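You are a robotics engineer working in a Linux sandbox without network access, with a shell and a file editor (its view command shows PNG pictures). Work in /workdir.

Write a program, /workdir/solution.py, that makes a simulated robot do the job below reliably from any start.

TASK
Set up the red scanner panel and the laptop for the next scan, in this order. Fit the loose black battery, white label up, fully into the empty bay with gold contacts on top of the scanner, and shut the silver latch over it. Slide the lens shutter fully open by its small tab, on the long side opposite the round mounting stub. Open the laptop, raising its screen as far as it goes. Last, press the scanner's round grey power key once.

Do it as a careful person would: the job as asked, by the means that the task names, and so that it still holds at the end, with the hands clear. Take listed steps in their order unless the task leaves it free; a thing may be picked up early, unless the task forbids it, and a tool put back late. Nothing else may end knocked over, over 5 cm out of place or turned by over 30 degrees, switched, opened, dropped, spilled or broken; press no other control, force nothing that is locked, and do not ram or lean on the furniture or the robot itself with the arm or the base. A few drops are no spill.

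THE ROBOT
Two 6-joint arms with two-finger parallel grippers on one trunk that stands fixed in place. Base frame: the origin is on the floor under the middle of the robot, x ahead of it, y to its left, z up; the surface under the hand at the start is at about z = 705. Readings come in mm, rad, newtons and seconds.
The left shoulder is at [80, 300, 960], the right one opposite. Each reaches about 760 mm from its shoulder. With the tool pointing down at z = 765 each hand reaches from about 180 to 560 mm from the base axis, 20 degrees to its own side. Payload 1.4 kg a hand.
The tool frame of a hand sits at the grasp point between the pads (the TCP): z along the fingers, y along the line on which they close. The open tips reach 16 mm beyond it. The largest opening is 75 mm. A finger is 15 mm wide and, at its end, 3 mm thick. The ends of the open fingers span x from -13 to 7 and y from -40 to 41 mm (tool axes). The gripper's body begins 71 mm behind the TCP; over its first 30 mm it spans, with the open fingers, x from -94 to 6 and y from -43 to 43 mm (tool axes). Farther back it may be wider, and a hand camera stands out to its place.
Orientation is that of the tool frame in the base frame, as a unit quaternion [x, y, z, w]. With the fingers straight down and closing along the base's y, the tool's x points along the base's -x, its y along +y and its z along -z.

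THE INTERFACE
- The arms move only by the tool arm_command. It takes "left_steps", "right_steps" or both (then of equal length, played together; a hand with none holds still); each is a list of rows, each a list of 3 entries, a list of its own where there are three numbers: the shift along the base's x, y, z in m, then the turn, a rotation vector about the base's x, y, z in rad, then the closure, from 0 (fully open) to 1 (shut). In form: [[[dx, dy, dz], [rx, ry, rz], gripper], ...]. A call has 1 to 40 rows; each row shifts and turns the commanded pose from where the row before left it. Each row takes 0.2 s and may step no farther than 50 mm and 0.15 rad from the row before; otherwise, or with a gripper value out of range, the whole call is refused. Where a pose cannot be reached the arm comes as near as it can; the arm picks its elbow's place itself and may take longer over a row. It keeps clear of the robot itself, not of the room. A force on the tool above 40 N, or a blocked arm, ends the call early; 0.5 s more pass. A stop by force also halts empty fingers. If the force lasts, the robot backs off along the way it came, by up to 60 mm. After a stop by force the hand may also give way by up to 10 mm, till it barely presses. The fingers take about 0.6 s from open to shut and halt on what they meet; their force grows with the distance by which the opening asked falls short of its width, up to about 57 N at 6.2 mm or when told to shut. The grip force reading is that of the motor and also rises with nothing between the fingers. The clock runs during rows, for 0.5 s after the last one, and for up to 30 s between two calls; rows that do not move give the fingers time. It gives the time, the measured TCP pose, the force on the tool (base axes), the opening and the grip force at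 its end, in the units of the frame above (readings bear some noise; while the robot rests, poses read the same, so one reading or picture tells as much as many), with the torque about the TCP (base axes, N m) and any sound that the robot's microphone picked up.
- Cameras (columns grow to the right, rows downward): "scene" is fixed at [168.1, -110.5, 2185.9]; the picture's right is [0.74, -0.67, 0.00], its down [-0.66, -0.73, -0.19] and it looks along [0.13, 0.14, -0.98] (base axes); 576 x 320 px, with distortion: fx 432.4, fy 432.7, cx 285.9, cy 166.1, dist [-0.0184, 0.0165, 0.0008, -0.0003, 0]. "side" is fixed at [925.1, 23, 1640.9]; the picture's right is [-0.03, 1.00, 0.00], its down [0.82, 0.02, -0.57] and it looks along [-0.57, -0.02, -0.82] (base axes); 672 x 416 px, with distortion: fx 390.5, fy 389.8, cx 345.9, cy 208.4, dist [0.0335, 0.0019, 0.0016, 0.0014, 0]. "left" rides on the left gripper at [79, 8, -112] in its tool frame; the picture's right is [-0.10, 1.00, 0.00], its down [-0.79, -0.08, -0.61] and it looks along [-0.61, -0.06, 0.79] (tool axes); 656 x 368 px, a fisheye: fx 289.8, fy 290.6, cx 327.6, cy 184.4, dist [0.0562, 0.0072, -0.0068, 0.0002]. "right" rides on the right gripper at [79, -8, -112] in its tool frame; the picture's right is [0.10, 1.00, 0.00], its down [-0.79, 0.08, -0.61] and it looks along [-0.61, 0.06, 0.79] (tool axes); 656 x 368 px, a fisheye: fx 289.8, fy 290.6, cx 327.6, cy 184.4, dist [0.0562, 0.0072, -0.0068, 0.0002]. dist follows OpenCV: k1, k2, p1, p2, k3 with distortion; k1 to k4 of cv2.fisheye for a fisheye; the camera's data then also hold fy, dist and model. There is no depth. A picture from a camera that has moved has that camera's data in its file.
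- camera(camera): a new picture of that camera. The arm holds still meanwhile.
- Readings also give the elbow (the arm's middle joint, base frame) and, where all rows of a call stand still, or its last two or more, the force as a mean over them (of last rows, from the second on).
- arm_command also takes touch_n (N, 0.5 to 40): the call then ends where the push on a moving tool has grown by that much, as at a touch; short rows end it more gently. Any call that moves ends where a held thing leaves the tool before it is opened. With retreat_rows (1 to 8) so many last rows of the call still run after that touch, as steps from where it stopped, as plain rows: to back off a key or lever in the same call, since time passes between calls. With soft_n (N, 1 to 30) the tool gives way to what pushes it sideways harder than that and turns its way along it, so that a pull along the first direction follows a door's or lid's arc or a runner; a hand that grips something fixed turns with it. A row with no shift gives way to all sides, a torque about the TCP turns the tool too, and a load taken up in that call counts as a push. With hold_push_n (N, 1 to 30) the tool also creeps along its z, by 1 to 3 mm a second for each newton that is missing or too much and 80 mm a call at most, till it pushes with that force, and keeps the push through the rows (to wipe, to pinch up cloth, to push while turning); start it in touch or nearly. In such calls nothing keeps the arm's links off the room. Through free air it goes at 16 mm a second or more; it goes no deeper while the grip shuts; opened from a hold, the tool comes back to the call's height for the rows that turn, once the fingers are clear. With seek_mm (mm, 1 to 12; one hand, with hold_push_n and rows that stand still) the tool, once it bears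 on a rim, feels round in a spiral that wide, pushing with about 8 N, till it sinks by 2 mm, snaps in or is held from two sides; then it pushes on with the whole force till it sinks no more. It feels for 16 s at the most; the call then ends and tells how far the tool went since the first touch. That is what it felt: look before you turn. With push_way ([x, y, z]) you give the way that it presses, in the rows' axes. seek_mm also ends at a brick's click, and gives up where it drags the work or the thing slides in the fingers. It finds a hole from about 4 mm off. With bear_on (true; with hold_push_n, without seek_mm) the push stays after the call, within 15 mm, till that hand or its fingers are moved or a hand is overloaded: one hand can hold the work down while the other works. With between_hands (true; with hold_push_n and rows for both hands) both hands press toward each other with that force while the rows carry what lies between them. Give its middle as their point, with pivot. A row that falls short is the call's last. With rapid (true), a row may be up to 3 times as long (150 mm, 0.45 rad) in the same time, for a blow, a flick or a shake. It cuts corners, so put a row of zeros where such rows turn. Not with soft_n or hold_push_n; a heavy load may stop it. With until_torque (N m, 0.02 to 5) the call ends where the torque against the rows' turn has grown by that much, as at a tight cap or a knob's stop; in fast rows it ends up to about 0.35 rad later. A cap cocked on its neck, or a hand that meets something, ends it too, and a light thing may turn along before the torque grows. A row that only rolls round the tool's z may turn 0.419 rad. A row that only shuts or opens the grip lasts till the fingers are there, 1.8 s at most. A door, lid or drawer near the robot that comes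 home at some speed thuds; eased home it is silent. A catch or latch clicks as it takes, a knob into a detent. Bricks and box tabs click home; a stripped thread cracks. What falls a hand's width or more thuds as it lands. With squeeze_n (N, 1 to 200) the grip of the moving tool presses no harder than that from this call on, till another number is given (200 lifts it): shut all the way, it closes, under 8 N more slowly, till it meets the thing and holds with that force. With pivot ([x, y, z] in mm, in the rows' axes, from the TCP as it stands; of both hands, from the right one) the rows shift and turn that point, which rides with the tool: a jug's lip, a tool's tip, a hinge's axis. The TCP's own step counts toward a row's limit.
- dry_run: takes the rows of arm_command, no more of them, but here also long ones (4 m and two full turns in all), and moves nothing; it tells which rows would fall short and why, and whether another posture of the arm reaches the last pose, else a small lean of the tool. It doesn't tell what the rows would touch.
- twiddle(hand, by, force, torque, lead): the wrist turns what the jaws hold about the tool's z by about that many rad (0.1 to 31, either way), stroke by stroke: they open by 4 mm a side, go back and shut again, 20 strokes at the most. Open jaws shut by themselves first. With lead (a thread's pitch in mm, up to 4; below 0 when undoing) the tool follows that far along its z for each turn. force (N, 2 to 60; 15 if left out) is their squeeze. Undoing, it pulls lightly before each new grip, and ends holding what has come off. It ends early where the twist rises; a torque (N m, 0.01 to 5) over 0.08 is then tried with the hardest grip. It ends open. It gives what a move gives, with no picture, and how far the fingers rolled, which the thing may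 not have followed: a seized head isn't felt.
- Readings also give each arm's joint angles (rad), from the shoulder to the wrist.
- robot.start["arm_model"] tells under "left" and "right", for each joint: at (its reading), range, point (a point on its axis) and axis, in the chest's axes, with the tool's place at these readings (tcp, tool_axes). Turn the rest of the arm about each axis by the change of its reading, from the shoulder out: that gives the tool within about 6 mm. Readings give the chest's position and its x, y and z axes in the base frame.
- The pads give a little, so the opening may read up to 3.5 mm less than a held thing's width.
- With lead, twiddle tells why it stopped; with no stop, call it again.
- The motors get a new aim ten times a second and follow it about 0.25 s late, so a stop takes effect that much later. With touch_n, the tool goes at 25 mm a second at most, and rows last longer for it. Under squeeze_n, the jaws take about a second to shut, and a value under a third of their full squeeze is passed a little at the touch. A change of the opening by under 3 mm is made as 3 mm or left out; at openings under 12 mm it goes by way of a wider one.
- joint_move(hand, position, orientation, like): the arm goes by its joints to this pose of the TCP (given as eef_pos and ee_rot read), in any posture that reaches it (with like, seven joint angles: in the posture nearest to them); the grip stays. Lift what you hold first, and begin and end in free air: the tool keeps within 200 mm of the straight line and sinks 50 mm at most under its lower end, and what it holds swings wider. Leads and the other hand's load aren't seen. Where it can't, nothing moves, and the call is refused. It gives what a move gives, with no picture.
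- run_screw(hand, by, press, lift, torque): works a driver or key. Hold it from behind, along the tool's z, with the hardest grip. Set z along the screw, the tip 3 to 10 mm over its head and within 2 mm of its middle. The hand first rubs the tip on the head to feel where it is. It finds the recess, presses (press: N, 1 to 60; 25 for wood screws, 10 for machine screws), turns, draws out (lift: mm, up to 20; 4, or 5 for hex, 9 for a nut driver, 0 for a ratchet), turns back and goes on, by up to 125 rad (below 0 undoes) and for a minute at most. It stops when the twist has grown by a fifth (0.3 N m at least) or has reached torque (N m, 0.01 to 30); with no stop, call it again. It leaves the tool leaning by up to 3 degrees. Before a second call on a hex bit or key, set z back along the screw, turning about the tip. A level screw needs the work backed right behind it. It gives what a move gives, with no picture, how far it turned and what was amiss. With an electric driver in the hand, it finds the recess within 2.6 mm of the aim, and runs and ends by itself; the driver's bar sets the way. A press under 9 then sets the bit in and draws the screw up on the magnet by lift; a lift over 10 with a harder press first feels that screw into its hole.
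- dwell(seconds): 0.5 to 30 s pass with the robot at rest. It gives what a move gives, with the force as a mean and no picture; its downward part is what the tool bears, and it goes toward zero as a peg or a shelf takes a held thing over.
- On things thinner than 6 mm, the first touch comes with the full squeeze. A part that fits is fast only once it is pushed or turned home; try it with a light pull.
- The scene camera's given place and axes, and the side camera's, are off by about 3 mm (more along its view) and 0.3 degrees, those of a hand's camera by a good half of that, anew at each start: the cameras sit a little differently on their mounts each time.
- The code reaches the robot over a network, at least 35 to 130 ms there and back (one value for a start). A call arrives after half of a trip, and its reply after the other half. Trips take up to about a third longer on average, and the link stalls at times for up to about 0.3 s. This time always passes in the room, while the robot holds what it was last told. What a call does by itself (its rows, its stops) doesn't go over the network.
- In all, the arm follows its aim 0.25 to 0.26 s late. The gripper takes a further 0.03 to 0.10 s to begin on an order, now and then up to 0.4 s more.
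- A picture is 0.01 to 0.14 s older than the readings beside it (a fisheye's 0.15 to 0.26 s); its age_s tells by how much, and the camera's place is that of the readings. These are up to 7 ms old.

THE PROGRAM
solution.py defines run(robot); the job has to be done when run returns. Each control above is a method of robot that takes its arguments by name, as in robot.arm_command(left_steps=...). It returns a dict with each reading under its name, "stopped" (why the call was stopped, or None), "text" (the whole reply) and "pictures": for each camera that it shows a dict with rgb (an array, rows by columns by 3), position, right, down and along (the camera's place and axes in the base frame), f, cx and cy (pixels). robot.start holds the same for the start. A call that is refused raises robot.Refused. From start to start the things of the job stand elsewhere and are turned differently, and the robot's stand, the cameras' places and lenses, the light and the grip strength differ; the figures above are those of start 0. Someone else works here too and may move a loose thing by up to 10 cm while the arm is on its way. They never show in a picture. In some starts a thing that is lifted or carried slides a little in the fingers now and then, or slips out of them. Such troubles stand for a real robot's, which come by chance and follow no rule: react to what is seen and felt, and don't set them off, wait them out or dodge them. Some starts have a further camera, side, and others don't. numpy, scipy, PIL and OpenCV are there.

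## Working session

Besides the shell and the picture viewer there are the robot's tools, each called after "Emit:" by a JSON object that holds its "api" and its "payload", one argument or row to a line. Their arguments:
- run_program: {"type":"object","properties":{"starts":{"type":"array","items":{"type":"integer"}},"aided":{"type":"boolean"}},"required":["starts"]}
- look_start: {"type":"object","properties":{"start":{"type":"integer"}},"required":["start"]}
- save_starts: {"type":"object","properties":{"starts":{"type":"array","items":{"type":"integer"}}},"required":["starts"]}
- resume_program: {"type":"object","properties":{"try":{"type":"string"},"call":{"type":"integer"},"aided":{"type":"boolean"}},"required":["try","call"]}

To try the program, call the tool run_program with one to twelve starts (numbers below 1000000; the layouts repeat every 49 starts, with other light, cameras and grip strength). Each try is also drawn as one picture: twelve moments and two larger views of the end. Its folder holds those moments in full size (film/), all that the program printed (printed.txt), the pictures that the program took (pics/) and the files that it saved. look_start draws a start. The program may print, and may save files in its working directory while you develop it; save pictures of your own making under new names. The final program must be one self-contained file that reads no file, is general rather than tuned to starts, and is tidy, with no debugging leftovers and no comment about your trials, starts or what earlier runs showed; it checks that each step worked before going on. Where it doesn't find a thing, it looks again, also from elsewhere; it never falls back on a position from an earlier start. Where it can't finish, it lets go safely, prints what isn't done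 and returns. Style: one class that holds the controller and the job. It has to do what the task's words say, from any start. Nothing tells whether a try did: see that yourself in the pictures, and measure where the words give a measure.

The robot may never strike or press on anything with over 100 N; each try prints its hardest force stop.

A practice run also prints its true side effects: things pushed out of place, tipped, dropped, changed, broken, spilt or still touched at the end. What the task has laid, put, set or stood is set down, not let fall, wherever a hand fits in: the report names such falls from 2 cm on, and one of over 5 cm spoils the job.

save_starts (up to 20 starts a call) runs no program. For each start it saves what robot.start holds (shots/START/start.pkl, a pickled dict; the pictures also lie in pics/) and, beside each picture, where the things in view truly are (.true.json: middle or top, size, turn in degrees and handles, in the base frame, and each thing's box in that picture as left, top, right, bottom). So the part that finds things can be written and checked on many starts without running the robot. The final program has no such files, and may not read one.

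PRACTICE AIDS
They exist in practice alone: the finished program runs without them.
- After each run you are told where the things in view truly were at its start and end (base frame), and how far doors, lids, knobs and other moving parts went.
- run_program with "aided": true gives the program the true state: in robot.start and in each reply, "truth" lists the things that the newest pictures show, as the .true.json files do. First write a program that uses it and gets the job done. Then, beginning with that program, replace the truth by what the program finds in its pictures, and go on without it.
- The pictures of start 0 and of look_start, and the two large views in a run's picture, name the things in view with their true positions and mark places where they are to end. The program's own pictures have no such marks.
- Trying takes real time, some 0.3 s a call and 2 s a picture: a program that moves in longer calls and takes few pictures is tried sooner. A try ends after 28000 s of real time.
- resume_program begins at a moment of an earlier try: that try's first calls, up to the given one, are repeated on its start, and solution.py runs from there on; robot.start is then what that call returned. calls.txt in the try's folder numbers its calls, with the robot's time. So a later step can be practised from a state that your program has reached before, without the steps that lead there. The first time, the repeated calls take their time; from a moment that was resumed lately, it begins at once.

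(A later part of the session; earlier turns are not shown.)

```bash
cd /workdir; cat src/10_geometry.py src/20_vision.py
```

```text
"""Sets up the scanner panel and the laptop: battery, latch, shutter, lid, power key.

Lengths are in mm, angles in rad, poses are 4 x 4 frames in the robot's base frame. One
Kalman filter holds the places of the things and the errors of the arms and cameras; each
picture corrects it by a fit of the things' edges. Moves are chosen from many candidates
by reach and clearance, and each step is checked in a picture before the next begins.
"""
from contextlib import contextmanager

import cv2
import numpy as np
from scipy.interpolate import interp1d
from scipy.sparse.csgraph import dijkstra
from scipy.spatial.transform import Rotation

DEG = np.pi / 180
TABLE = 705.0
SIDE = {'left': 1, 'right': -1}
OTHER = {'left': 'right', 'right': 'left'}


# ------------------------------------------------------------------------------ frames

def shift(x=0.0, y=0.0, z=0.0):
    """Frames moved by x, y and z, which may be arrays."""
    frames = np.zeros(np.broadcast(x, y, z).shape + (4, 4)) + np.eye(4)
    frames[..., 0, 3], frames[..., 1, 3], frames[..., 2, 3] = x, y, z
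    return frames


def at(points):
    """Frames moved to the points."""
    return shift(*np.moveaxis(np.asarray(points, float), -1, 0))


def turn(axis, angle):
    """Frames turned about the axis 'x', 'y' or 'z'."""
    a, b = {'x': (1, 2), 'y': (2, 0), 'z': (0, 1)}[axis]
    frames = np.zeros(np.shape(angle) + (4, 4)) + np.eye(4)
    frames[..., a, a] = frames[..., b, b] = np.cos(angle)
    frames[..., b, a] = np.sin(angle)
    frames[..., a, b] = -np.sin(angle)
    return frames


def twist(six):
    """Frames from a shift and three angles."""
    six = np.asarray(six, float)
    return at(six[..., :3]) @ turn('z', six[..., 5]) @ turn('y', six[..., 4]) @ turn('x', six[..., 3])


def inverse(frames):
    return np.linalg.inv(frames)


def carry(frames, points):
    """Points of a frame, seen from outside it."""
    points = np.asarray(points, float)
    if points.ndim == 1:
        return frames[..., :3, :3] @ points + frames[..., :3, 3]
    return points @ np.swapaxes(frames[..., :3, :3], -1, -2) + frames[..., None, :3, 3]


def rotation_between(start, end):
    """The rotation vector, in base axes, that turns one frame into another."""
    return Rotation.from_matrix(end[:3, :3] @ start[:3, :3].T).as_rotvec()


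def heading(frame):
    return np.arctan2(frame[..., 1, 0], frame[..., 0, 0])


def wrap(angle):
    return (angle + np.pi) % (2 * np.pi) - np.pi


def norm(vectors):
    return np.linalg.norm(vectors, axis=-1)


def unit(vectors):
    return vectors / (norm(vectors)[..., None] + 1e-12)


def box_distance(points, low, high):
    beyond = np.maximum(np.maximum(low - points, points - high), 0)
    return np.sqrt(np.einsum('...i,...i', beyond, beyond))


def box_rim(low, high):
    """Points round the upper rim of a box."""
    share = np.linspace(0, 1, int(max(np.subtract(high, low)) / 25) + 3)
    x, y = np.concatenate([grid(share, (0, 1)), grid((0, 1), share)], 1)
    return low + np.column_stack([x, y, np.full(len(x), 0.95)]) * np.subtract(high, low)


def grid(*axes):
    """All combinations of the axes' values, one flat array for each axis."""
    return [a.ravel() for a in np.meshgrid(*axes, indexing='ij')]


# --------------------------------------------------------------------------------- arm

LOWER = np.array([-2.583, -1.536, 0.035, -1.536, 0.035, -2.059])
UPPER = np.array([3.019, 2.059, 3.054, 1.536, 3.107, 2.059])
UPPER_ARM, FOREARM, WRIST, ELBOW_BEND = 264.0, 252.2, 73.8, 0.2403
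PARK = np.array([-0.75, -0.55, 2.0, 0.92, np.pi / 2, 0.0])
SLACK = np.array([0.2, 0.7, 0.28, 0.3, 0.3, 0.27]) * DEG    # how far friction holds a joint behind its aim
STIFFNESS = np.array([80, 80, 80, 10, 10, 10]) * 1000.0       # N mm per rad
MOST_GIVE = 90.0    # an arm that is held farther behind its aim counts as blocked
JOINT_LEVER = np.array([450, 450, 350, 200, 200, 100])
TOOL = shift(44.0, 0.0, 166.3)
DOWN = turn('y', np.pi)
TIP = shift(0.0, 0.0, 16.0)
OPEN = 75.0
CAMERA = shift(79, 0, -112) @ turn('y', -0.657) @ turn('z', np.pi / 2)
# A finger's outline: height along the tool, its back edge and its thickness.
FINGER = np.array([[16, -5, 3], [6, -13, 3.5], [-12, -28, 6.5], [-31, -47, 13.5],
                   [-46, -67, 21], [-55, -93, 23], [-72, -93, 24]])


def arm_frames(hand, q):
    """The frames of shoulder, elbow, wrist, hand and tool at the joint angles q."""
    s, q = SIDE[hand], np.moveaxis(np.asarray(q, float), -1, 0)
    shoulder = shift(60, 300 * s, 960) @ turn('z', -s * q[0]) @ shift(20) @ turn('y', q[1])
    elbow = shoulder @ shift(z=UPPER_ARM) @ turn('y', q[2] - ELBOW_BEND)
    wrist = elbow @ shift(z=FOREARM) @ turn('y', q[3] + ELBOW_BEND)
    palm = wrist @ shift(z=WRIST) @ turn('x', -s * (q[4] - np.pi / 2)) @ turn('z', -s * q[5])
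    return shoulder, elbow, wrist, palm, palm @ TOOL


def forward(hand, q):
    return arm_frames(hand, q)[-1]


def backward(hand, poses):
    """The joint angles for tool poses; NaN where the arm is too short."""
    s = SIDE[hand]
    palm = shift(-60, -300 * s, -960) @ poses @ inverse(TOOL)
    swing = np.arctan2(palm[..., 1, 3], palm[..., 0, 3])
    palm = turn('z', -swing) @ palm
    pitch = np.arctan2(palm[..., 0, 2], palm[..., 2, 2]) % (2 * np.pi)
    yaw = np.arcsin(np.clip(-palm[..., 1, 2], -1, 1))
    rest = turn('x', -yaw) @ turn('y', -pitch) @ palm
    roll = np.arctan2(rest[..., 1, 0], rest[..., 0, 0])
    out = palm[..., 0, 3] - 20 - WRIST * np.sin(pitch)
    up = palm[..., 2, 3] - WRIST * np.cos(pitch)
    cosine = (out ** 2 + up ** 2 - UPPER_ARM ** 2 - FOREARM ** 2) / (2 * UPPER_ARM * FOREARM)
    bend = np.arccos(np.where(np.abs(cosine) <= 1, cosine, np.nan))
    lift = np.arctan2(out, up) - np.arctan2(FOREARM * np.sin(bend), UPPER_ARM + FOREARM * np.cos(bend))
    return np.stack([-s * swing, lift, bend + ELBOW_BEND, pitch - lift - bend - ELBOW_BEND,
                     np.pi / 2 - s * yaw, -s * roll], -1)


def tip_slopes(hand, q):
    """How far the fingertips move for each joint's turn, in mm per rad."""
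    tips = carry(forward(hand, q[..., None, :] + 1e-4 * np.eye(7, 6)), TIP[:3, 3])
    return (tips[..., :6, :] - tips[..., 6:, :]) / 1e-4


def softness(hand, q, ways):
    """How far the fingertips give under a force in the ways, in mm per N."""
    return (tip_slopes(hand, q) @ ways[..., None])[..., 0] ** 2 @ (1 / STIFFNESS)


def finger_balls(width):
    """Balls (x, y, z, radius) in the tool frame that fill both fingers, those of the tips first."""
    balls = []
    for z in (14.5, 9, 2, -6, -14, -24, -36, -50, -62):
        back, thick = (np.interp(-z, -FINGER[:, 0], FINGER[:, k]) for k in (1, 2))
        r = thick / 2
        for x in np.linspace(6.5 - r, back + r, 3 if z > 0 else 5):
            balls += [[x, side * (width / 2 + r), z, r] for side in (1, -1)]
    return np.array(balls)


TIP_BALLS = finger_balls(0)[:18]
# The gripper's body, its motor and, last, the camera on its stalk.
HAND_BALLS = np.array([[x, y, -86, 15] for x in (-79, -56, -32, -9) for y in (-28, 0, 28)]
                      + [[-44, 0, -122, 36], [-44, 0, -166, 38], [20, 0, -132, 12], [50, 0, -128, 12],
                         [86, 0, -120, 22]], float)


def link_balls(frames):
    """Balls (x, y, z, radius) along the upper arm, the forearm and the wrist."""
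    shoulder, elbow, wrist = frames[:3]
    centres = np.concatenate([carry(shoulder, [[0, 0, z] for z in (90, 150, 210, 264)]),
                              carry(elbow, [[0, 0, z] for z in (60, 120, 180, 252)]),
                              carry(wrist, [[0, 0, 37]])], -2)
    radii = np.broadcast_to([38, 38, 42, 55, 45, 38, 35, 40, 34.0], centres.shape[:-1])
    return np.concatenate([centres, radii[..., None]], -1)


def leaning(leans, spin_step=15):
    """Tool orientations that lean from straight down by the given degrees."""
    rows = [(lean, way, spin) for lean in leans for way in range(0, 360, 20 if lean else 360)
            for spin in range(0, 360, spin_step)]
    lean, way, spin = np.array(rows).T * DEG
    return turn('z', way) @ turn('y', -lean) @ turn('z', spin) @ DOWN


def angle_between(a, b):
    return np.arccos(np.clip((unit(a) * unit(b)).sum(-1), -1, 1))


def tip_lead(turns, ways):
    """How far the shut fingers reach beyond the middle of their tips, by orientation and way."""
    return (carry(turns, TIP_BALLS[:, :3] - TIP[:3, 3]) @ np.transpose(ways) + TIP_BALLS[:, 3:]).max(-2)


def touching(points, ways, turns):
    """Poses of the shut hand, by orientation and point, whose tips bear on each point in its way."""
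    return at(points - tip_lead(turns, ways)[..., None] * ways) @ turns[:, None] @ inverse(TIP)


def pinching(frame, pitches, depth):
    """Tool poses that close along the frame's y from above, with the tips depth below its origin."""
    flip, pitch = grid((0, np.pi), np.array(pitches) * DEG)
    height = 16 * np.cos(pitch) + np.where(pitch > 0, 6.5, -5) * np.sin(pitch) - depth
    return frame @ shift(z=height) @ turn('z', flip) @ turn('y', -pitch) @ DOWN


# ------------------------------------------------------------------------------ things

# Each part is a box (part, frame that it rides on, low corner, high corner).
PARTS = [
    ('table', 'room', (-2000, -2000, 0), (2000, 2000, TABLE)),
    ('trunk', 'room', (-78, -430, 800), (163, 430, 862)),
    ('trunk', 'room', (-70, -30, 862), (-10, 30, 1400)),
    ('trunk', 'room', (20, 260, 862), (110, 340, 990)),
    ('trunk', 'room', (20, -340, 862), (110, -260, 990)),
    ('scanner', 'scanner', (-22, -160, 0), (123, 160, 71)),
    ('strip', 'scanner', (-68, -157, 0), (-22, 157, 69)),
    ('rim', 'scanner', (-68, 58, 60), (-22, 150, 75.5)),
    ('stub', 'scanner', (-121, -28, 7), (-68, 28, 63)),
    ('post', 'scanner', (-49, 48, 69), (-40, 57, 106)),
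    ('bar', 'latch', (-6, -5.5, 99.5), (54, 5.5, 103.5)),
    ('fin', 'latch', (24, -3, 103), (54, 3, 117)),
    ('tab', 'shutter', (123, 7, 22), (140, 15, 52)),
    ('battery', 'battery', (-19, -42, 0), (19, 42, 30)),
    ('base', 'laptop', (-204, -284, 0), (204, 6, 35)),
    ('plug', 'laptop', (-275, -220, 0), (-204, -185, 35)),
    ('lid', 'lid', (-204, -270, -3.5), (204, -7, 8.5)),
]
BAY = shift(-44.6, 104.3, 69.0)
LATCH_PIVOT = shift(-44.6, 52.6)
POWER_KEY = np.array([-39.6, -122.0, 71.0])
DISPLAY = np.column_stack(grid(np.linspace(-54, -32, 6), np.linspace(-42, 32, 12), [71]))
LATCH_SHUT = 90 * DEG
SHUTTER_TRAVEL = 34.0
HINGE = shift(z=40.0)
RED_TOP = 71.0
LID_STOP = 130 * DEG
LOOKOUTS = np.array([[x, y, TABLE + 30] for x in (300, 540) for y in (0, 280, -280)])
RIDERS = {'scanner': ('scanner', 'latch', 'shutter'), 'laptop': ('laptop', 'lid'), 'battery': ('battery',)}
# The middle of a thing's friction on the table, and how widely that friction is spread.
FOOTING = {'scanner': (shift(25, 0), 105), 'laptop': (shift(0, -130), 145)}


def battery_grasps():
    """Tool poses in the battery's frame, with the fingertips clear of the bay's rim, and how awkward each is."""
    poses = np.concatenate([pinching(shift(0, along, 30) @ turn('z', np.pi / 2), range(-30, 61, 10), 18)
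                            for along in (-20, -10, 0, 10, 20)])
    pitch = np.arcsin(-poses[:, 2, 0])
    return poses, 8 * np.abs(pitch + 10 * DEG) + 25 * np.maximum(pitch - 25 * DEG, 0) + 0.25 * np.abs(poses[:, 1, 3])


GRASPS, GRASP_COST = battery_grasps()


def lid_moment(angle):
    """What it takes to raise the lid against its friction and its weight, in N mm."""
    return 1250 + 700 * np.cos(angle)


def lid_ways(angles):
    """The ways to push the lid: square to it, but flatter while it is low, as the arms are soft upward."""
    return turn('x', -np.maximum(angles, 0.7 * angles + 27 * DEG))[:, :3, 2]


def slid(name, point, direction, steps):
    """A thing's poses, 10 mm apart and seen from the first, as a force at the point slides it over the table."""
    centre, radius = FOOTING[name]
    way, lever = turn('z', direction)[:3, 0], point - centre[:3, 3]
    half = turn('z', 5 * np.cross(lever, way)[2] / radius ** 2)
    step = centre @ half @ at(10 * way) @ half @ inverse(centre)
    return np.array([np.linalg.matrix_power(step, k) for k in range(steps + 1)])


def displacement(name, start, ends):
    """How far a thing is out of place, as a share of 50 mm and of 30 degrees."""
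    change = inverse(start @ FOOTING[name][0]) @ ends @ FOOTING[name][0]
    return np.hypot(norm(change[..., :2, 3]) / 50, heading(change) / (30 * DEG))


# ------------------------------------------------------------------------ how they look

RED, GREEN, LIGHT, DARK, GOLD, PALE = range(6)
UP, EAST, NORTH = np.eye(3)[[2, 0, 1]]
EDGE = np.dtype([('point', float, 3), ('along', float, 3), ('out', float, 3), ('face', float, 3),
                 ('colour', int), ('from', int), ('frame', 'U8')])


def line(frame, start, end, out, colour, count, face=UP, seen_from=0):
    """Points on an edge of a coloured face; seen_from limits them to a view from outside (1) or inside (-1)."""
    start, end = np.array(start, float), np.array(end, float)
    return [(start + (k + 0.5) / count * (end - start), unit(end - start), out, face, colour, seen_from, frame)
            for k in range(count)]


def ring(frame, centre, radius, colour, count):
    """Points on the rim of a coloured disc."""
    outs = turn('z', np.arange(count) * 2 * np.pi / count)[:, :3, 0]
    return [(centre + radius * out, np.cross(UP, out), out, UP, colour, 0, frame) for out in outs]


def patch(frame, xs, ys, z, colour, counts, face=UP):
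    """Points on the rim of a coloured rectangle."""
    points = []
    for k, sign in enumerate((-1, 1)):
        inset = 0.06 * (xs[1] - xs[0]), 0.06 * (ys[1] - ys[0])
        points += line(frame, (xs[0] + inset[0], ys[k], z), (xs[1] - inset[0], ys[k], z),
                       sign * NORTH, colour, counts[0], face)
        points += line(frame, (xs[k], ys[0] + inset[1], z), (xs[k], ys[1] - inset[1], z),
                       sign * EAST, colour, counts[1], face)
    return points


def outline(frame, low, high, colour, spacing):
    """Points on all edges of a box, each to be seen only where it bounds the box's silhouette."""
    points, corners, axes = [], np.array([low, high], float), np.eye(3)
    for face, out, a, b in zip(*grid(range(3), range(3), (0, 1), (0, 1))):
        if face != out:
            along = 3 - face - out
            ends = corners.copy()
            ends[:, face], ends[:, out] = corners[a, face], corners[b, out]
            ends[:, along] += 0.05 * (high[along] - low[along]) * np.array([1, -1])
            points += line(frame, *ends, (2 * b - 1) * axes[out], colour,
                           int((high[along] - low[along]) / spacing), (2 * a - 1) * axes[face], -1)
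    return points


def scanner_edges():
    points = line('scanner', (-22.1, -150, 69.8), (-22.1, 45, 69.8), -EAST, RED, 20)
    points += line('scanner', (-21.8, 66, 75.8), (-21.8, 147, 75.8), -EAST, RED, 12, seen_from=1)
    points += line('scanner', (-21.8, 66, 70.0), (-21.8, 147, 70.0), -EAST, RED, 12, seen_from=-1)
    points += line('scanner', (117.5, -150, 71.2), (117.5, 150, 71.2), EAST, RED, 28, seen_from=-1)
    points += line('scanner', (-68, -150, 69), (-68, -35, 69), -EAST, DARK, 8, seen_from=-1)
    points += line('scanner', (-68, 66, 75.5), (-68, 147, 75.5), -EAST, DARK, 8, seen_from=-1)
    for side in (-1, 1):
        points += line('scanner', (-12, 160 * side, 71.2), (110, 160 * side, 71.2), side * NORTH, RED, 14,
                       seen_from=-1)
        for x in (-11.4, 108.5):
            points += ring('scanner', np.array([x, 147.7 * side, 71.5]), 2.3, PALE, 4)
    points += ring('scanner', POWER_KEY, 8.9, LIGHT, 10) + ring('scanner', POWER_KEY + 40 * NORTH, 8.9, GREEN, 10)
    for k in range(-2, 3):
        x = -45.6 + 5.2 * k
        for side in (-1, 1):
            y = 137.5 + 5.2 * side
            points += line('scanner', (x - 1, y, 70.3), (x + 1, y, 70.3), side * NORTH, GOLD, 1)
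    for side in (-1, 1):
        x = -45.6 + 11.8 * side
        points += line('scanner', (x, 133, 70.3), (x, 142, 70.3), side * EAST, GOLD, 3)
    return points


EDGES = {name: np.array(points, EDGE) for name, points in {
    'scanner': scanner_edges(),
    'battery': patch('battery', (-12.3, 12.3), (-33, 33), 30, LIGHT, (6, 12)),
    'laptop': [edge for edge in outline('laptop', (-204, -284, 2), (204, 6, 34), DARK, 14) if edge[0][1] < -30],
    'screen': patch('lid', (-192, 192), (-250, -33), -3.5, LIGHT, (20, 12), -UP),
    'latch': patch('latch', (-6, 54), (-5.5, 5.5), 103, LIGHT, (24, 0)),
    'shutter': patch('shutter', (124, 140), (7.5, 14.5), 52, LIGHT, (10, 0)),
}.items()}


def spots(xs, ys, z, value, frame=np.eye(4)):
    """Marks (x, y, z, value) that tell where a thing has much (1) or little (0) of a colour."""
    points = carry(frame, np.column_stack(grid(xs, ys, [z])))
    return np.column_stack([points, np.full(len(points), value)])


def laptop_marks(angle):
    lid, across = HINGE @ turn('x', -angle * (angle < 60 * DEG)), np.linspace(-188, 188, 8)
    marks = np.vstack([spots(across, np.linspace(-255, -20, 6), 8, 0, lid), spots(across, [-268], 35, 0),
                       spots([-226, 226], np.linspace(-255, -20, 6), 8, 1, lid),
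                       spots(across, [28], 35, 1), spots(across, [-318, -345], 20, 1),
                       spots([-226, 226], [-275, -300], 35, 1)])
    marks[:, 2] = np.round(marks[:, 2] / 25) * 25
    return {LIGHT: marks}


SCANNER_MARKS = {
    RED: np.vstack([spots([-12, 28, 68, 107], np.linspace(-150, 150, 8), 70, 1),
                    spots([-34, 132], np.linspace(-150, 150, 8), 70, 0),
                    spots([-12, 28, 68, 107], [-178, 178], 70, 0)]),
    LIGHT: np.vstack([spots([-32, -58], [-145, -105, -65, 75, 95, 115], 70, 0),
                      spots([-100, 160], [-145, -105, -65, 75, 110, 145], 70, 1)])}
BATTERY_MARKS = {
    LIGHT: np.vstack([spots([-8, 0, 8], np.linspace(-28, 28, 7), 30, 1),
                      spots([-16.5, 16.5], np.linspace(-30, 30, 7), 30, 0),
                      spots([-14, -7, 0, 7, 14], [-38.5, 38.5], 30, 0)])}


def project(view, points):
    """The pixels of points given in the camera's frame."""
    x, y, z = np.moveaxis(points, -1, 0)
    k = view['dist']
    if view['model'] == 'fisheye':
        radius = np.hypot(x, y) + 1e-9
        angle = np.arctan2(radius, z)
        square = np.minimum(angle ** 2, 2.5)
        scale = angle * (1 + square * (k[0] + square * (k[1] + square * (k[2] + square * k[3])))) / radius
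        u, v = x * scale, y * scale
    else:
        a, b = x / np.maximum(z, 1), y / np.maximum(z, 1)
        square = np.minimum(a * a + b * b, 2)
        scale = 1 + square * (k[0] + square * (k[1] + square * k[4]))
        u = a * scale + 2 * k[2] * a * b + k[3] * (square + 2 * a * a)
        v = b * scale + k[2] * (square + 2 * b * b) + 2 * k[3] * a * b
    return np.stack([view['f'] * u + view['cx'], view['fy'] * v + view['cy']], -1)


def sample(image, pixels):
    """An image's values at the pixels, 0 outside it."""
    flat = np.clip(pixels.reshape(-1, 2), -1e4, 1e4).astype(np.float32)
    padded = np.vstack([flat, np.zeros((1024 - len(flat) % 1024, 2), np.float32)]).reshape(-1, 1024, 2)
    return cv2.remap(image, padded, None, cv2.INTER_LINEAR).ravel()[:len(flat)].reshape(pixels.shape[:-1])


def colour_planes(rgb):
    """The planes RED to PALE of a picture, freed of its exposure and colour cast."""
    image = cv2.GaussianBlur(rgb.astype(np.float32), (0, 0), 0.7)
    light = image.mean(2)
    bright = image[light >= np.percentile(light, 60)]
    cast = np.median(bright / bright.mean(1, keepdims=True), 0)
    red, green, blue = np.moveaxis(image / np.clip(cast, 0.8, 1.2) / np.percentile(light, 90), -1, 0)
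    light = (red + green + blue) / 3
    return [np.float32(plane) for plane in (red - green, green - red, light, -light, red - blue, green - red)]


def find_edges(view, colours, pixels, normals, reach):
    """How far along its normal the best fall of each colour lies, and its contrast (0 if there is none)."""
    steps = np.arange(-np.ceil(reach.max()) - 1.5, np.ceil(reach.max()) + 1.6, 0.5)
    middle = pixels[:, None] + normals[:, None] * steps[:, None]
    lanes = middle[:, :, None] + (normals[:, ::-1] * [1, -1])[:, None, None] * np.array([-1, 0, 1])[:, None]
    profile = np.zeros(middle.shape[:2], np.float32)
    for colour in set(colours):
        profile[colours == colour] = sample(view['planes'][colour], lanes[colours == colour]).mean(2)
    light, free = sample(view['planes'][LIGHT], middle), sample(view['free'], middle) > 0.5
    fall, steps = profile[:, :-4] - profile[:, 4:], steps[2:-2]
    contrast = fall / (light[:, :-4] + light[:, 4:] + 0.2)
    peak = (fall[:, 1:-1] >= fall[:, :-2]) & (fall[:, 1:-1] > fall[:, 2:]) & free[:, 3:-3]
    nearness = 1 - 0.6 * (steps[1:-1] / reach[:, None]) ** 2
    worth = peak * np.sqrt(np.maximum(fall * contrast, 0))[:, 1:-1] * (fall[:, 1:-1] > 0) * nearness * (nearness > 0.39)
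    rows, best = np.arange(len(pixels)), worth.argmax(1) + 1
    before, top, after = (fall[rows, best + k] for k in (-1, 0, 1))
    offset = steps[best] + 0.25 * (before - after) / np.minimum(before - 2 * top + after, -1e-6)
    found = worth.max(1) > 0
    return offset * found, contrast[rows, best] * found


def box_crossed(origin, points, low, high):
    """Whether the straight way from origin to each point goes right through the box."""
    way = points - origin
    way = np.where(np.abs(way) < 1e-9, 1e-9, way)
    a, b = (np.add(low, 1.5) - origin) / way, (np.subtract(high, 1.5) - origin) / way
    enter, leave = np.minimum(a, b).max(-1), np.maximum(a, b).min(-1)
    return (enter < leave) & (enter > 0) & (leave < 1)


# What the filter holds, and how uncertain each value is at first.
UNKNOWNS = {'scanner': [0] * 6, 'laptop': [0] * 6, 'battery': [0] * 6, 'latch': [0], 'shutter': [0], 'lid': [0],
            'scene mount': [3, 3, 5] + [0.005] * 3, 'side mount': [3, 3, 5] + [0.005] * 3}
PLAY = np.array([0.003, 0.003, 0.004, 0.008, 0.008, 0.008])
for _hand in SIDE:
    UNKNOWNS.update({_hand: [0.035] * 6, _hand + ' play': list(PLAY), _hand + ' mount': [1.5] * 3 + [0.003] * 3})
_ENDS = np.cumsum([len(spread) for spread in UNKNOWNS.values()])
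SLOT = {name: slice(end - len(UNKNOWNS[name]), end) for name, end in zip(UNKNOWNS, _ENDS)}
```

```bash
cd /workdir; cat src/30_filter.py src/40_motion.py
```

```text
class ScanSetup:
    """The controller of both arms and the job that it does."""

    def __init__(self, robot):
        self.robot = robot
        self.heard = ''
        self.take_readings(robot.start)
        self.fixed_cameras = [name for name in ('scene', 'side') if name in robot.start['pictures']]
        self.state = np.zeros(_ENDS[-1])
        self.spread = np.diag(np.concatenate(list(UNKNOWNS.values())) ** 2)
        self.state[SLOT['lid']] = 30 * DEG
        self.anchor = {}
        self.home = {}
        self.holder = 'room'
        self.battery_known = self.key_clicked = False
        self.calibrated = set()
        self.lens = {}
        self.aim = {hand: self.read_joints(hand) for hand in SIDE}
        self.trail = {hand: np.zeros(6) for hand in SIDE}
        self.closure = {hand: 0.0 for hand in SIDE}
        self.last_seen = dict(self.aim)
        self.random = np.random.default_rng(0)

    # ------------------------------------------------------------------ what is known

    def read_joints(self, hand):
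        return self.read[hand]

    def take_readings(self, readings):
        """Keeps a reply, and the joint angles that agree best with both its angles and its tool poses."""
        self.readings, self.read = readings, {}
        for hand in SIDE:
            q = np.delete(np.array(readings[hand + '_joint angles'], float), 2)
            slopes, error = tip_slopes(hand, q), readings[hand + '_eef_pos'] - forward(hand, q)[:3, 3]
            self.read[hand] = q + slopes @ np.linalg.solve(slopes.T @ slopes + 300 ** 2 * np.eye(3), error)
        self.heard += str(readings.get('heard') or '')

    def arm_error(self, hand, state=None):
        state = self.state if state is None else state
        return state[..., SLOT[hand]] + state[..., SLOT[hand + ' play']]

    def joints(self, hand):
        """The joint angles as they truly are."""
        return self.read_joints(hand) + self.arm_error(hand)

    def tool(self, hand):
        return forward(hand, self.joints(hand))

    def width(self, hand):
        return self.readings[hand + '_width']

    def value(self, name):
        return self.state[SLOT[name]][0]

    def frames(self, state=None):
        """The frames of the hands and of all things found so far."""
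        state = self.state if state is None else state
        frames = {hand: forward(hand, self.read_joints(hand) + self.arm_error(hand, state)) for hand in SIDE}
        frames['room'] = np.eye(4)
        for name in ('scanner', 'laptop', 'battery'):
            if name in self.anchor:
                parent = frames[self.holder if name == 'battery' else 'room']
                frames[name] = parent @ self.anchor[name] @ twist(state[..., SLOT[name]])
        latch, shutter, lid = (state[..., SLOT[name].start] for name in ('latch', 'shutter', 'lid'))
        if 'scanner' in frames:
            frames['latch'] = frames['scanner'] @ LATCH_PIVOT @ turn('z', latch)
            frames['shutter'] = frames['scanner'] @ shift(y=shutter)
        if 'laptop' in frames:
            frames['lid'] = frames['laptop'] @ HINGE @ turn('x', -lid)
        return frames

    def frame(self, name):
        return self.frames()[name]

    def assume(self, name, value, spread):
        """Sets a part of the state anew, with the given uncertainty."""
        slot = SLOT[name]
        self.state[slot] = value
        self.spread[slot, :] = self.spread[:, slot] = 0
        self.spread[slot, slot] = np.diag(np.atleast_1d(spread) ** 2.0)

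    def place(self, name, pose, spread, holder='room'):
        """Takes a thing to be at the pose; the battery may ride on a hand or on the scanner."""
        if name == 'battery':
            self.holder = holder
        self.anchor[name] = inverse(self.frame(holder)) @ pose
        self.assume(name, 0, spread)

    @contextmanager
    def supposing(self, name, pose):
        """Takes a thing to be at the pose for the time of a plan."""
        anchor = self.anchor[name]
        self.anchor[name] = pose @ inverse(twist(self.state[SLOT[name]]))
        yield
        self.anchor[name] = anchor

    def riders(self, name):
        """The frames that move with a thing."""
        return RIDERS[name] + ('battery',) * (self.holder == name)

    def doubt(self, name, spread):
        """Makes a part of the state less certain."""
        self.spread[SLOT[name], SLOT[name]] += np.diag(np.atleast_1d(spread) ** 2.0)

    # ------------------------------------------------------------------------- seeing

    def look(self, camera):
        """Takes a picture and prepares it: its colour planes and where the robot does not hide it."""
        view = dict(self.robot.camera(camera=camera)['pictures'][camera], name=camera)
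        given = at(view['position'])
        given[:3, :3] = Rotation.from_matrix(np.array([view['right'], view['down'], view['along']]).T).as_matrix()
        if camera not in self.lens:
            self.lens[camera] = inverse(forward(camera, self.read_joints(camera))) @ given if camera in SIDE else given
        for hand in SIDE:
            slot, moved = SLOT[hand + ' play'], np.abs(self.read_joints(hand) - self.last_seen[hand]).sum()
            kept = np.exp(-moved / 0.8 - 0.02)
            self.state[slot] *= kept
            self.spread[slot, :] *= kept
            self.spread[:, slot] *= kept
            self.doubt(hand + ' play', PLAY * np.sqrt(1 - kept ** 2))
            self.last_seen[hand] = self.read_joints(hand)
        view['planes'] = colour_planes(view['rgb'])
        view['free'] = self.free_pixels(view)
        return view

    def camera_frame(self, view, state=None, frames=None):
        state = self.state if state is None else state
        parent = (frames or self.frames(state))[view['name'] if view['name'] in SIDE else 'room']
        return parent @ self.lens[view['name']] @ twist(state[..., SLOT[view['name'] + ' mount']])

    def free_pixels(self, view):
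        """1 where the picture is not covered by the robot's arms or by the lens's dark corners."""
        hidden = np.zeros(view['rgb'].shape[:2], np.uint8)
        to_camera = inverse(self.camera_frame(view))
        for hand in SIDE:
            frames = arm_frames(hand, self.joints(hand))
            if hand == view['name']:
                half = self.width(hand) / 2
                blocks = [[[x, side * (half + y), z] for z, back, thick in pair for x in (7, back) for y in (0, thick)]
                          for pair in zip(FINGER, FINGER[1:]) for side in (1, -1)]
                blocks += [np.column_stack(grid((7, -60), (y, y + 8), (-63, -110))) for y in range(-48, 48, 8)]
                for block in blocks:
                    corners = project(view, carry(to_camera @ frames[-1], block))
                    cv2.fillConvexPoly(hidden, cv2.convexHull(np.int32(np.round(corners))), 1)
            else:
                balls = np.vstack([finger_balls(self.width(hand)), HAND_BALLS])
                balls[:, :3] = carry(frames[-1], balls[:, :3])
                balls = np.vstack([balls, link_balls(frames)])
                centres = carry(to_camera, balls[:, :3])
                for pixel, centre, radius in zip(project(view, centres), centres, balls[:, 3] + 10):
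                    if centre[2] > radius:
                        cv2.circle(hidden, np.int32(np.round(pixel)).tolist(),
                                   int(view['f'] * radius / norm(centre)), 1, -1)
        rows, columns = np.indices(hidden.shape)
        if view['model'] == 'fisheye':
            hidden[np.hypot(columns - view['cx'], rows - view['cy']) > 1.125 * view['f']] = 1
        hidden[[0, -1]] = hidden[:, [0, -1]] = 1
        size = 11 if view['name'] in SIDE else 5
        return np.float32(1 - cv2.dilate(hidden, np.ones((size, size), np.uint8)))

    def in_sight(self, eye, points, frames, ignore=()):
        """Whether no known thing stands between the eye and each point."""
        clear = np.ones(np.broadcast(eye, points).shape[:-1], bool)
        for part, name, low, high in PARTS:
            if name in frames and name not in ignore:
                inside = inverse(frames[name])
                clear &= ~box_crossed(carry(inside, eye), carry(inside, points), low, high)
        return clear

    def edge_pixels(self, view, edges, state, offset=0):
        frames = self.frames(state)
        to_camera = inverse(self.camera_frame(view, state, frames))
        points, local = edges['point'] + offset, np.zeros(state.shape[:-1] + (len(edges), 3))
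        for name in set(edges['frame']):
            mine = edges['frame'] == name
            local[..., mine, :] = carry(to_camera @ frames[name], points[mine])
        return project(view, local)

    def visible_edges(self, view, edges, state):
        """Those of the edges that the picture should show, their pixels, normals and pixels per mm."""
        frames = self.frames(state)
        eye = self.camera_frame(view, state, frames)[:3, 3]
        points, towards = np.zeros((2, len(edges), 3))
        for name in set(edges['frame']):
            mine = edges['frame'] == name
            points[mine] = carry(frames[name], edges['point'][mine])
            towards[mine] = carry(inverse(frames[name]), eye) - edges['point'][mine]
        pixels = self.edge_pixels(view, edges, state)
        along = unit(self.edge_pixels(view, edges, state, 0.3 * edges['along']) - pixels)
        normals = along[:, ::-1] * [1, -1]
        bounding = edges['from'] < 0
        outside = self.edge_pixels(view, edges, state, 0.3 * (edges['out'] + edges['face'] * bounding[:, None]))
        outward = ((outside - pixels) * normals).sum(1)
        seen = (((unit(towards) * edges['face']).sum(1) > 0.06 * ~bounding) & (sample(view['free'], pixels) > 0.9)
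                & ((towards * edges['out']).sum(1) * edges['from'] >= 0) & self.in_sight(eye, points, frames))
        return edges[seen], pixels[seen], (normals * np.sign(outward)[:, None])[seen], view['f'] / norm(towards[seen])

    def match(self, view, *names):
        """Fits the state to the named edges in a picture: (share of them found, their number, state, spread)."""
        model = np.concatenate([EDGES[name] for name in names])
        values, axes = np.linalg.eigh(self.spread)
        root = (axes * np.sqrt(np.maximum(values, 0)))[:, values > 1e-14]
        step, size = np.zeros(root.shape[1]), root.shape[1]
        for widest in (40, 24, 12, 6, 3.5, 2.5, 2.5):
            state = self.state + root @ step
            edges, pixels, normals, scale = self.visible_edges(view, model, state)
            if len(edges) < 8:
                return 0.0, 0, self.state, self.spread
            moved = self.edge_pixels(view, edges, state + 1e-3 * root.T)
            slope = ((moved - pixels) * normals).sum(2).T / 1e-3
            reach = np.minimum(widest, 3 * norm(slope) + 2.5)
            offset, contrast = find_edges(view, edges['colour'], pixels, normals, reach)
            found, wanted, miss = contrast > 0.035, offset + slope @ step, offset
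            for _ in range(6):
                weight = found / (0.8 + 0.6 * scale) ** 2 / (1 + (miss / np.maximum(reach / 4, 0.8)) ** 2)
                stiffness = np.eye(size) + slope.T @ (slope * weight[:, None])
                step = np.linalg.solve(stiffness, slope.T @ (weight * wanted))
                miss = wanted - slope @ step
        good = found & (np.abs(miss) < 1.2 + 0.3 * scale)
        share = good.mean() if step @ step < 60 else 0.0
        return share, int(good.sum()), self.state + root @ step, root @ np.linalg.solve(stiffness, root.T)

    def correct(self, view, *names, share=0.6, least=14):
        """Corrects the state by the named edges if the picture shows them about where they are expected."""
        found, count, state, spread = self.match(view, *names)
        if found < share or count < least:
            return False
        self.state, self.spread = state, spread
        return True

    def scan(self, view, name, values, spread, *edges):
        """Tries the values for a moving part and keeps the one whose edges fit best; False if none fits."""
        before, fits = (self.state.copy(), self.spread.copy()), []
        for value in values:
            self.assume(name, value, spread)
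            fits.append(self.match(view, *edges))
            self.state, self.spread = before[0].copy(), before[1].copy()
        share, count, state, spread = max(fits, key=lambda fit: fit[0] * fit[1])
        if share > 0.82 and count >= 30:
            self.state, self.spread = state, spread
        return share > 0.82 and count >= 30

    def measure(self, view, name, values):
        """Sets a metal part, which may look light or dark, to the value at which its edges stand out most."""
        scores = []
        for value in values:
            self.assume(name, value, values[1] - values[0])
            _, pixels, normals, _ = self.visible_edges(view, EDGES[name], self.state)
            sides = pixels + normals * np.array([-1.3, 1.3])[:, None, None]
            light, red = (sample(view['planes'][colour], sides) for colour in (LIGHT, RED))
            contrast = np.hypot(np.diff(light, axis=0), np.diff(red, axis=0)) / (light.sum(0) + 0.2)
            scores.append(np.minimum(contrast, 0.25).sum() / (len(pixels) + 5))
        self.assume(name, values[np.argmax(scores)], values[1] - values[0])
        return self.value(name)

    def search(self, view, marks, centre, radius, step, yaws, floor, count):
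        """The poses within radius of centre at which a thing's marks agree best with the picture, with their scores."""
        pad = int(max(norm(m[:, :2]).max() for m in marks.values()) / step) + 2
        size = 2 * int(radius / step) + 1
        axis = (np.arange(size + 2 * pad) - size // 2 - pad) * step
        xs, ys = np.meshgrid(centre[0] + axis, centre[1] + axis, indexing='ij')
        camera = self.camera_frame(view)
        score = np.zeros((len(yaws), size, size), np.float32)
        for colour, points in marks.items():
            layers, blur = {}, 0.35 * step * view['f'] / norm(camera[:3, 3] - [*centre, floor])
            plane = cv2.GaussianBlur(view['planes'][colour], (0, 0), blur)
            for z in set(points[:, 2]):
                world = np.stack([xs, ys, np.full_like(xs, floor + z)], -1).reshape(-1, 3)
                pixels = project(view, carry(inverse(camera), world))
                free = (sample(view['free'], pixels) > 0.9) & self.in_sight(camera[:3, 3], world, {'room': np.eye(4)})
                seen = sample(plane, pixels) * free
                layers[z] = np.float32(np.stack([free, seen, seen ** 2]).reshape((3,) + xs.shape))
            for k, yaw in enumerate(yaws):
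                sums = np.zeros((2, 3, size, size), np.float32)
                cells = np.int32(np.round(carry(turn('z', yaw), points[:, :3])[:, :2] / step)) + pad
                for (i, j), (z, much) in zip(cells, points[:, 2:]):
                    sums[int(much)] += layers[z][:, i:i + size, j:j + size]
                total = sums.sum(0)
                number = total[0] + 1e-3
                means = sums[:, 1] / (sums[:, 0] + 1e-3)
                variance = np.maximum(total[2] / number - (total[1] / number) ** 2, 0)
                agreement = (means[1] - means[0]) * np.sqrt(sums[0, 0] * sums[1, 0] / (variance + 0.04 ** 2)) / number
                score[k] += agreement * np.minimum(number / (0.7 * len(points)), 1) / len(marks)
        best = []
        for _ in range(count):
            k, i, j = np.unravel_index(score.argmax(), score.shape)
            best.append((float(score[k, i, j]), shift(xs[i + pad, 0], ys[0, j + pad], floor) @ turn('z', yaws[k])))
            near = 6
            score[np.abs(wrap(yaws - yaws[k])) < 35 * DEG, max(i - near, 0):i + near, max(j - near, 0):j + near] = -1
        return best

    # ----------------------------------------------------------------------- planning

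    def clearance(self, hand, q, width, touch=(), moved=None):
        """The least gap between the arm at the joint angles q and all else; its tips may meet the parts in touch."""
        frames = {**self.frames(), **(moved or {})}
        arm, fingers, tips = arm_frames(hand, q), finger_balls(width), len(TIP_BALLS)
        if self.holder == hand and 'battery' not in (moved or {}):
            load = carry(inverse(frames[hand]) @ frames.pop('battery'),
                         np.column_stack(grid((-12, 12), np.linspace(-35, 35, 6), (7, 23))))
            fingers, tips = np.vstack([np.column_stack([load, np.full(len(load), 7)]), fingers]), tips + len(load)
        balls, links = np.vstack([fingers + [0, 0, 0, 1], HAND_BALLS + [0, 0, 0, 5]]), link_balls(arm)
        centres = np.concatenate([carry(arm[-1], balls[:, :3]), links[..., 2:, :3]], -2)
        radii = np.concatenate([balls[:, 3], links.reshape(-1, 4)[2:9, 3] + 5])
        gap = (norm(centres[..., len(balls) - 1, None, :] - links[..., :8, :3]) - links[..., :8, 3]).min(-1) - 12
        for part, name, low, high in PARTS:
            if name in frames:
                first = tips if part in touch else 0
                distance = box_distance(carry(inverse(frames[name]), centres[..., first:, :]), low, high)
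                gap = np.minimum(gap, (distance - radii[first:]).min(-1))
        other = arm_frames(OTHER[hand], PARK if moved is not None else self.joints(OTHER[hand]))
        for ball in np.vstack([link_balls(other)[::2], [[*carry(other[-1], [-10, 0, -75]), 105]]]):
            gap = np.minimum(gap, (norm(centres[..., len(fingers):, :] - ball[:3]) - 45).min(-1) - ball[3])
        return gap

    def room_around(self, name, places):
        """The least gap between a thing, at each of the places, and all other things."""
        frames, riders = self.frames(), self.riders(name)
        rims = [carry(inverse(frames[name]) @ frames[frame], box_rim(low, high))
                for _, frame, low, high in PARTS if frame in riders]
        points = carry(places, np.vstack(rims))
        return np.min([box_distance(carry(inverse(frames[frame]), points), low, high).min(-1)
                       for part, frame, low, high in PARTS
                       if frame in frames and frame not in riders and part != 'table'], 0)

    def joint_room(self, hand, q):
        """How far the joints are from their ends and the elbow from full stretch."""
        read = q - self.state[SLOT[hand]]
        room = np.minimum(np.minimum(read, q) - LOWER, UPPER - np.maximum(read, q))
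        room[..., 2] = np.minimum(room[..., 2], read[..., 2] - ELBOW_BEND - 0.1)
        return np.nan_to_num(room.min(-1), nan=-1)

    def rate(self, hand, paths, width, touch=(), moved=None, margin=0.0, loads=None):
        """A score for each path of tool poses, the other arm parked; -inf if it fails.

        It counts the joints' room, the clearance and how far the arm gives under the loads on its way.
        """
        q = backward(hand, paths)
        room, score = self.joint_room(hand, q).min(-1), np.full(len(paths), -np.inf)
        rows, give = np.flatnonzero(room > 0.05), np.zeros(len(paths))
        if loads is not None:
            loads = np.broadcast_to(loads, q.shape[:2] + (3,))[rows]
            give[rows] = (softness(hand, q[rows], unit(loads)) * norm(loads)).max(-1)
            rows = rows[give[rows] < MOST_GIVE - 10]
        for part in np.array_split(rows, len(rows) // 300 + 1) if len(rows) else ():
            gap = self.clearance(hand, q[part], width, touch, moved or {}).min(-1) - margin
            score[part] = np.where(gap > 0, 30 * np.minimum(room[part], 0.3) + np.minimum(gap, 12), -np.inf)
        return score - give / 6

    def best_path(self, paths, cost, width, hands=SIDE, **limits):
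        """The hand and the index of the best of the paths, or (None, None)."""
        scores = {hand: self.rate(hand, paths, width, **limits) - cost for hand in hands}
        hand = max(scores, key=lambda h: scores[h].max() + 2 * self.is_out(h))
        return (hand, int(scores[hand].argmax())) if np.isfinite(scores[hand].max()) else (None, None)

    def is_out(self, hand):
        return np.abs(self.read_joints(hand) - PARK).max() > 0.2

    def route(self, hand, goal):
        """Joint angles that lead clear of everything from the arm's present ones to the goal."""
        ends, width = np.array([self.joints(hand), goal]), self.width(hand)
        poses, gaps = forward(hand, ends), self.clearance(hand, ends, width)
        nodes = [ends, [PARK]] + [backward(hand, shift(z=up) @ poses @ shift(z=-back))
                                  for up, back in zip(*grid((0, 35, 80, 150), (0, 50, 120))) if up or back]
        blend = self.random.uniform(0, 1, (60, 1))
        nodes.append(ends[0] * blend + ends[1] * (1 - blend) + self.random.normal(-0.1, 0.4, (60, 6)))
        nodes = np.vstack(nodes)
        usable = self.joint_room(hand, nodes) > 0.03
        usable[usable] = self.clearance(hand, nodes[usable], width) > 10
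        nodes = np.vstack([ends, nodes[2:][usable[2:]]])
        length = norm((nodes[:, None] - nodes) * JOINT_LEVER) + 10
        proven = set()
        while True:
            before = dijkstra(length, indices=1, return_predecessors=True)[1]
            if before[0] < 0:
                return None
            chain = [0]
            while chain[-1] != 1:
                chain.append(before[chain[-1]])
            for a, b in set(zip(chain, chain[1:])) - proven:
                q = np.linspace(nodes[a], nodes[b], int(length[a, b] / 12) + 3)
                away = norm(forward(hand, q)[:, None, :3, 3] - poses[:, :3, 3])
                wanted = np.minimum(np.minimum(gaps - 2.5 + 0.2 * np.maximum(away - 25, 0), 18).min(1), 18)
                if (self.clearance(hand, q, width) < wanted).any():
                    length[a, b] = length[b, a] = 0
                    break
                proven.add((a, b))
            else:
                return nodes[chain[1:]]

    # ------------------------------------------------------------------------- moving

    def play(self, hand, path, pace=40.0, still=1, **options):
        """Commands the arm through the joint angles, pace mm a row; False if it was stopped or fell short."""
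        corners = np.vstack([self.aim[hand], np.clip(path, LOWER + 0.01, UPPER - 0.01)])
        corners[:, 2] = np.maximum(corners[:, 2], ELBOW_BEND + 0.06)
        fine = np.vstack([np.linspace(a, b, 12, endpoint=False) for a, b in zip(corners, corners[1:])] + [corners[-1]])
        poses = forward(hand, fine)
        angles = Rotation.from_matrix(poses[1:, :3, :3] @ poses[:-1, :3, :3].transpose(0, 2, 1)).magnitude()
        effort = np.maximum(norm(np.diff(poses[:, :3, 3], axis=0)) / pace, angles / min(0.12, pace / 150))
        effort = np.concatenate([[0], np.cumsum(effort + 1e-9)])
        marks = np.linspace(0, effort[-1], int(np.ceil(effort[-1])) + 1)
        q = np.column_stack([np.interp(marks, effort, column) for column in fine.T])
        q = np.vstack([q] + [q[-1]] * still)
        poses = forward(hand, q)
        rows = [[((b - a)[:3, 3] / 1000).tolist(), rotation_between(a, b).tolist(), self.closure[hand]]
                for a, b in zip(poses, poses[1:])]
        for first in range(0, len(rows), 40):
            self.take_readings(self.robot.arm_command(**{hand + '_steps': rows[first:first + 40]}, **options))
            for aim in q[first + 1:first + 41]:
                self.trail[hand] = np.clip(self.trail[hand] + aim - self.aim[hand], -SLACK, SLACK)
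                self.aim[hand] = aim
            short = self.readings['stopped'] or 'out of reach' in self.readings['text']
            if short:
                self.aim[hand], self.trail[hand] = self.read_joints(hand), np.zeros(6)
            if self.holder == hand and self.width(hand) < 25:
                self.place('battery', self.frame('battery'), [30] * 3 + [0.5] * 3)
                self.battery_known = False
                raise RuntimeError('the battery slipped out of the fingers')
            if short:
                return False
        return True

    def grip(self, hand, width, **options):
        """Opens or shuts the fingers to the width."""
        self.closure[hand] = float(np.clip(1 - width / OPEN, 0, 1))
        self.play(hand, [self.aim[hand]], still=3, **options)

    def wanted_joints(self, hand, poses):
        """The joint readings at which the tool is truly at the poses."""
        q = backward(hand, poses) - self.arm_error(hand)
        if np.isnan(q).any():
            raise RuntimeError('a pose is out of reach')
        return q

    def move(self, hand, *poses, pace=20.0, start=None, ahead=0.0, **options):
        """Takes the tool along straight lines through the poses.

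        The aim moves on by as much as the tool has to from where it is (or from start), and by the joint
        angles ahead, so sag and pressure are kept; a joint that turns back is first led through its slack.
        """
        corners, path = [self.tool(hand) if start is None else start, *poses], []
        for a, b in zip(corners, corners[1:]):
            for share in np.linspace(0, 1, int(norm((b - a)[:3, 3]) / 15) + 2)[1:]:
                path.append(a + (b - a) * share)
                path[-1][:3, :3] = Rotation.from_rotvec(share * rotation_between(a, b)).as_matrix() @ a[:3, :3]
        aims, trail = [self.aim[hand]], self.trail[hand]
        for step in np.diff(self.wanted_joints(hand, np.array([corners[0], *path])), axis=0) + ahead / len(path):
            slack = np.clip(trail + 3 * step, -SLACK, SLACK) - trail
            aims, trail = aims + [aims[-1] + slack, aims[-1] + slack + step], trail + slack
        return self.play(hand, aims[1:], pace, **options)

    def give(self, hand, force):
        """By how much the joints give under a force at the fingertips."""
        return tip_slopes(hand, self.joints(hand)) @ force / STIFFNESS

    def push(self, hand, poses, ways, limit, load=0.0):
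        """Takes the tool along the poses against a load in the given ways, but with limit newtons at the most.

        The aim runs ahead by what the joints give under the load. That is raised till the thing moves, and
        the steps grow while it does.
        """
        lengths = np.concatenate([[0], np.cumsum(norm(np.diff((poses @ TIP)[:, :3, 3], axis=0)))])
        fine = interp1d(lengths, np.hstack([backward(hand, poses), ways]), axis=0)(np.arange(lengths[-1]))
        poses, ways, last = forward(hand, fine[:, :6]), fine[:, 6:], len(fine) - 1
        self.move(hand, poses[0], pace=8)
        start, ahead, reached, step = self.tool(hand), np.zeros(6), 0, 3
        for _ in range(60):
            goal, give = min(reached + step, last), load * self.give(hand, ways[reached])
            if not self.move(hand, poses[goal], pace=8, start=start, ahead=give - ahead):
                return
            start, ahead, before = poses[goal], give, reached
            reached = norm(((poses - self.tool(hand)) @ TIP)[:, :3, 3]).argmin()
            soft, stuck = softness(hand, self.joints(hand), ways[reached]), reached - before < 2
            most = min(limit, MOST_GIVE / soft)
            self.note('push %d/%d of %d %.1f N soft %.1f' % (reached, goal, last, load, soft), False, hand, poses[reached])
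            if reached >= last - 1 or stuck and load > most - 0.5:
                return
            load = np.clip(load + min((goal - reached) / soft + 1.5 * stuck, 5, 25 / soft), 0, most)
            step = np.clip(min(2 * (reached - before), last - 10 - reached), 3, 16)

    def relax(self, hand):
        """Takes the pressure off: the aim goes to where the arm is."""
        self.play(hand, [self.read_joints(hand)], 15, still=0)
        self.trail[hand] = np.zeros(6)

    def miss(self, hand, pose):
        """How far the tool's tip and its turn, taken at 60 mm, are from the pose."""
        tool = self.tool(hand)
        return max(norm(((tool - pose) @ TIP)[:3, 3]), 60 * norm(rotation_between(tool, pose)))

    def settle(self, hand, pose, within=1.0, tries=4, pace=15.0):
        """Moves the tool through free air to the pose, and again while it misses that."""
        for _ in range(tries):
            if self.miss(hand, pose) > within:
                self.move(hand, pose, pace=pace)

    def travel(self, hand, goal, width=None):
        """Takes the hand through free air to a pose or to joint angles; the other hand makes room first."""
        if np.ndim(goal) == 2:
            self.park(OTHER[hand])
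            goal = backward(hand, goal)
        if width is not None and width < self.width(hand) - 3:
            self.grip(hand, width)
        for _ in range(3):
            route = self.route(hand, goal)
            if route is not None and self.play(hand, route - self.arm_error(hand), 40):
                if self.holder != hand:
                    self.aim[hand] = self.read_joints(hand) + self.trail[hand]
                if width is not None and width > self.width(hand) + 3:
                    self.grip(hand, width)
                return
        raise RuntimeError(f'the {hand} arm finds no free way')

    def park(self, hand):
        if self.is_out(hand):
            self.travel(hand, PARK + self.arm_error(hand))
```

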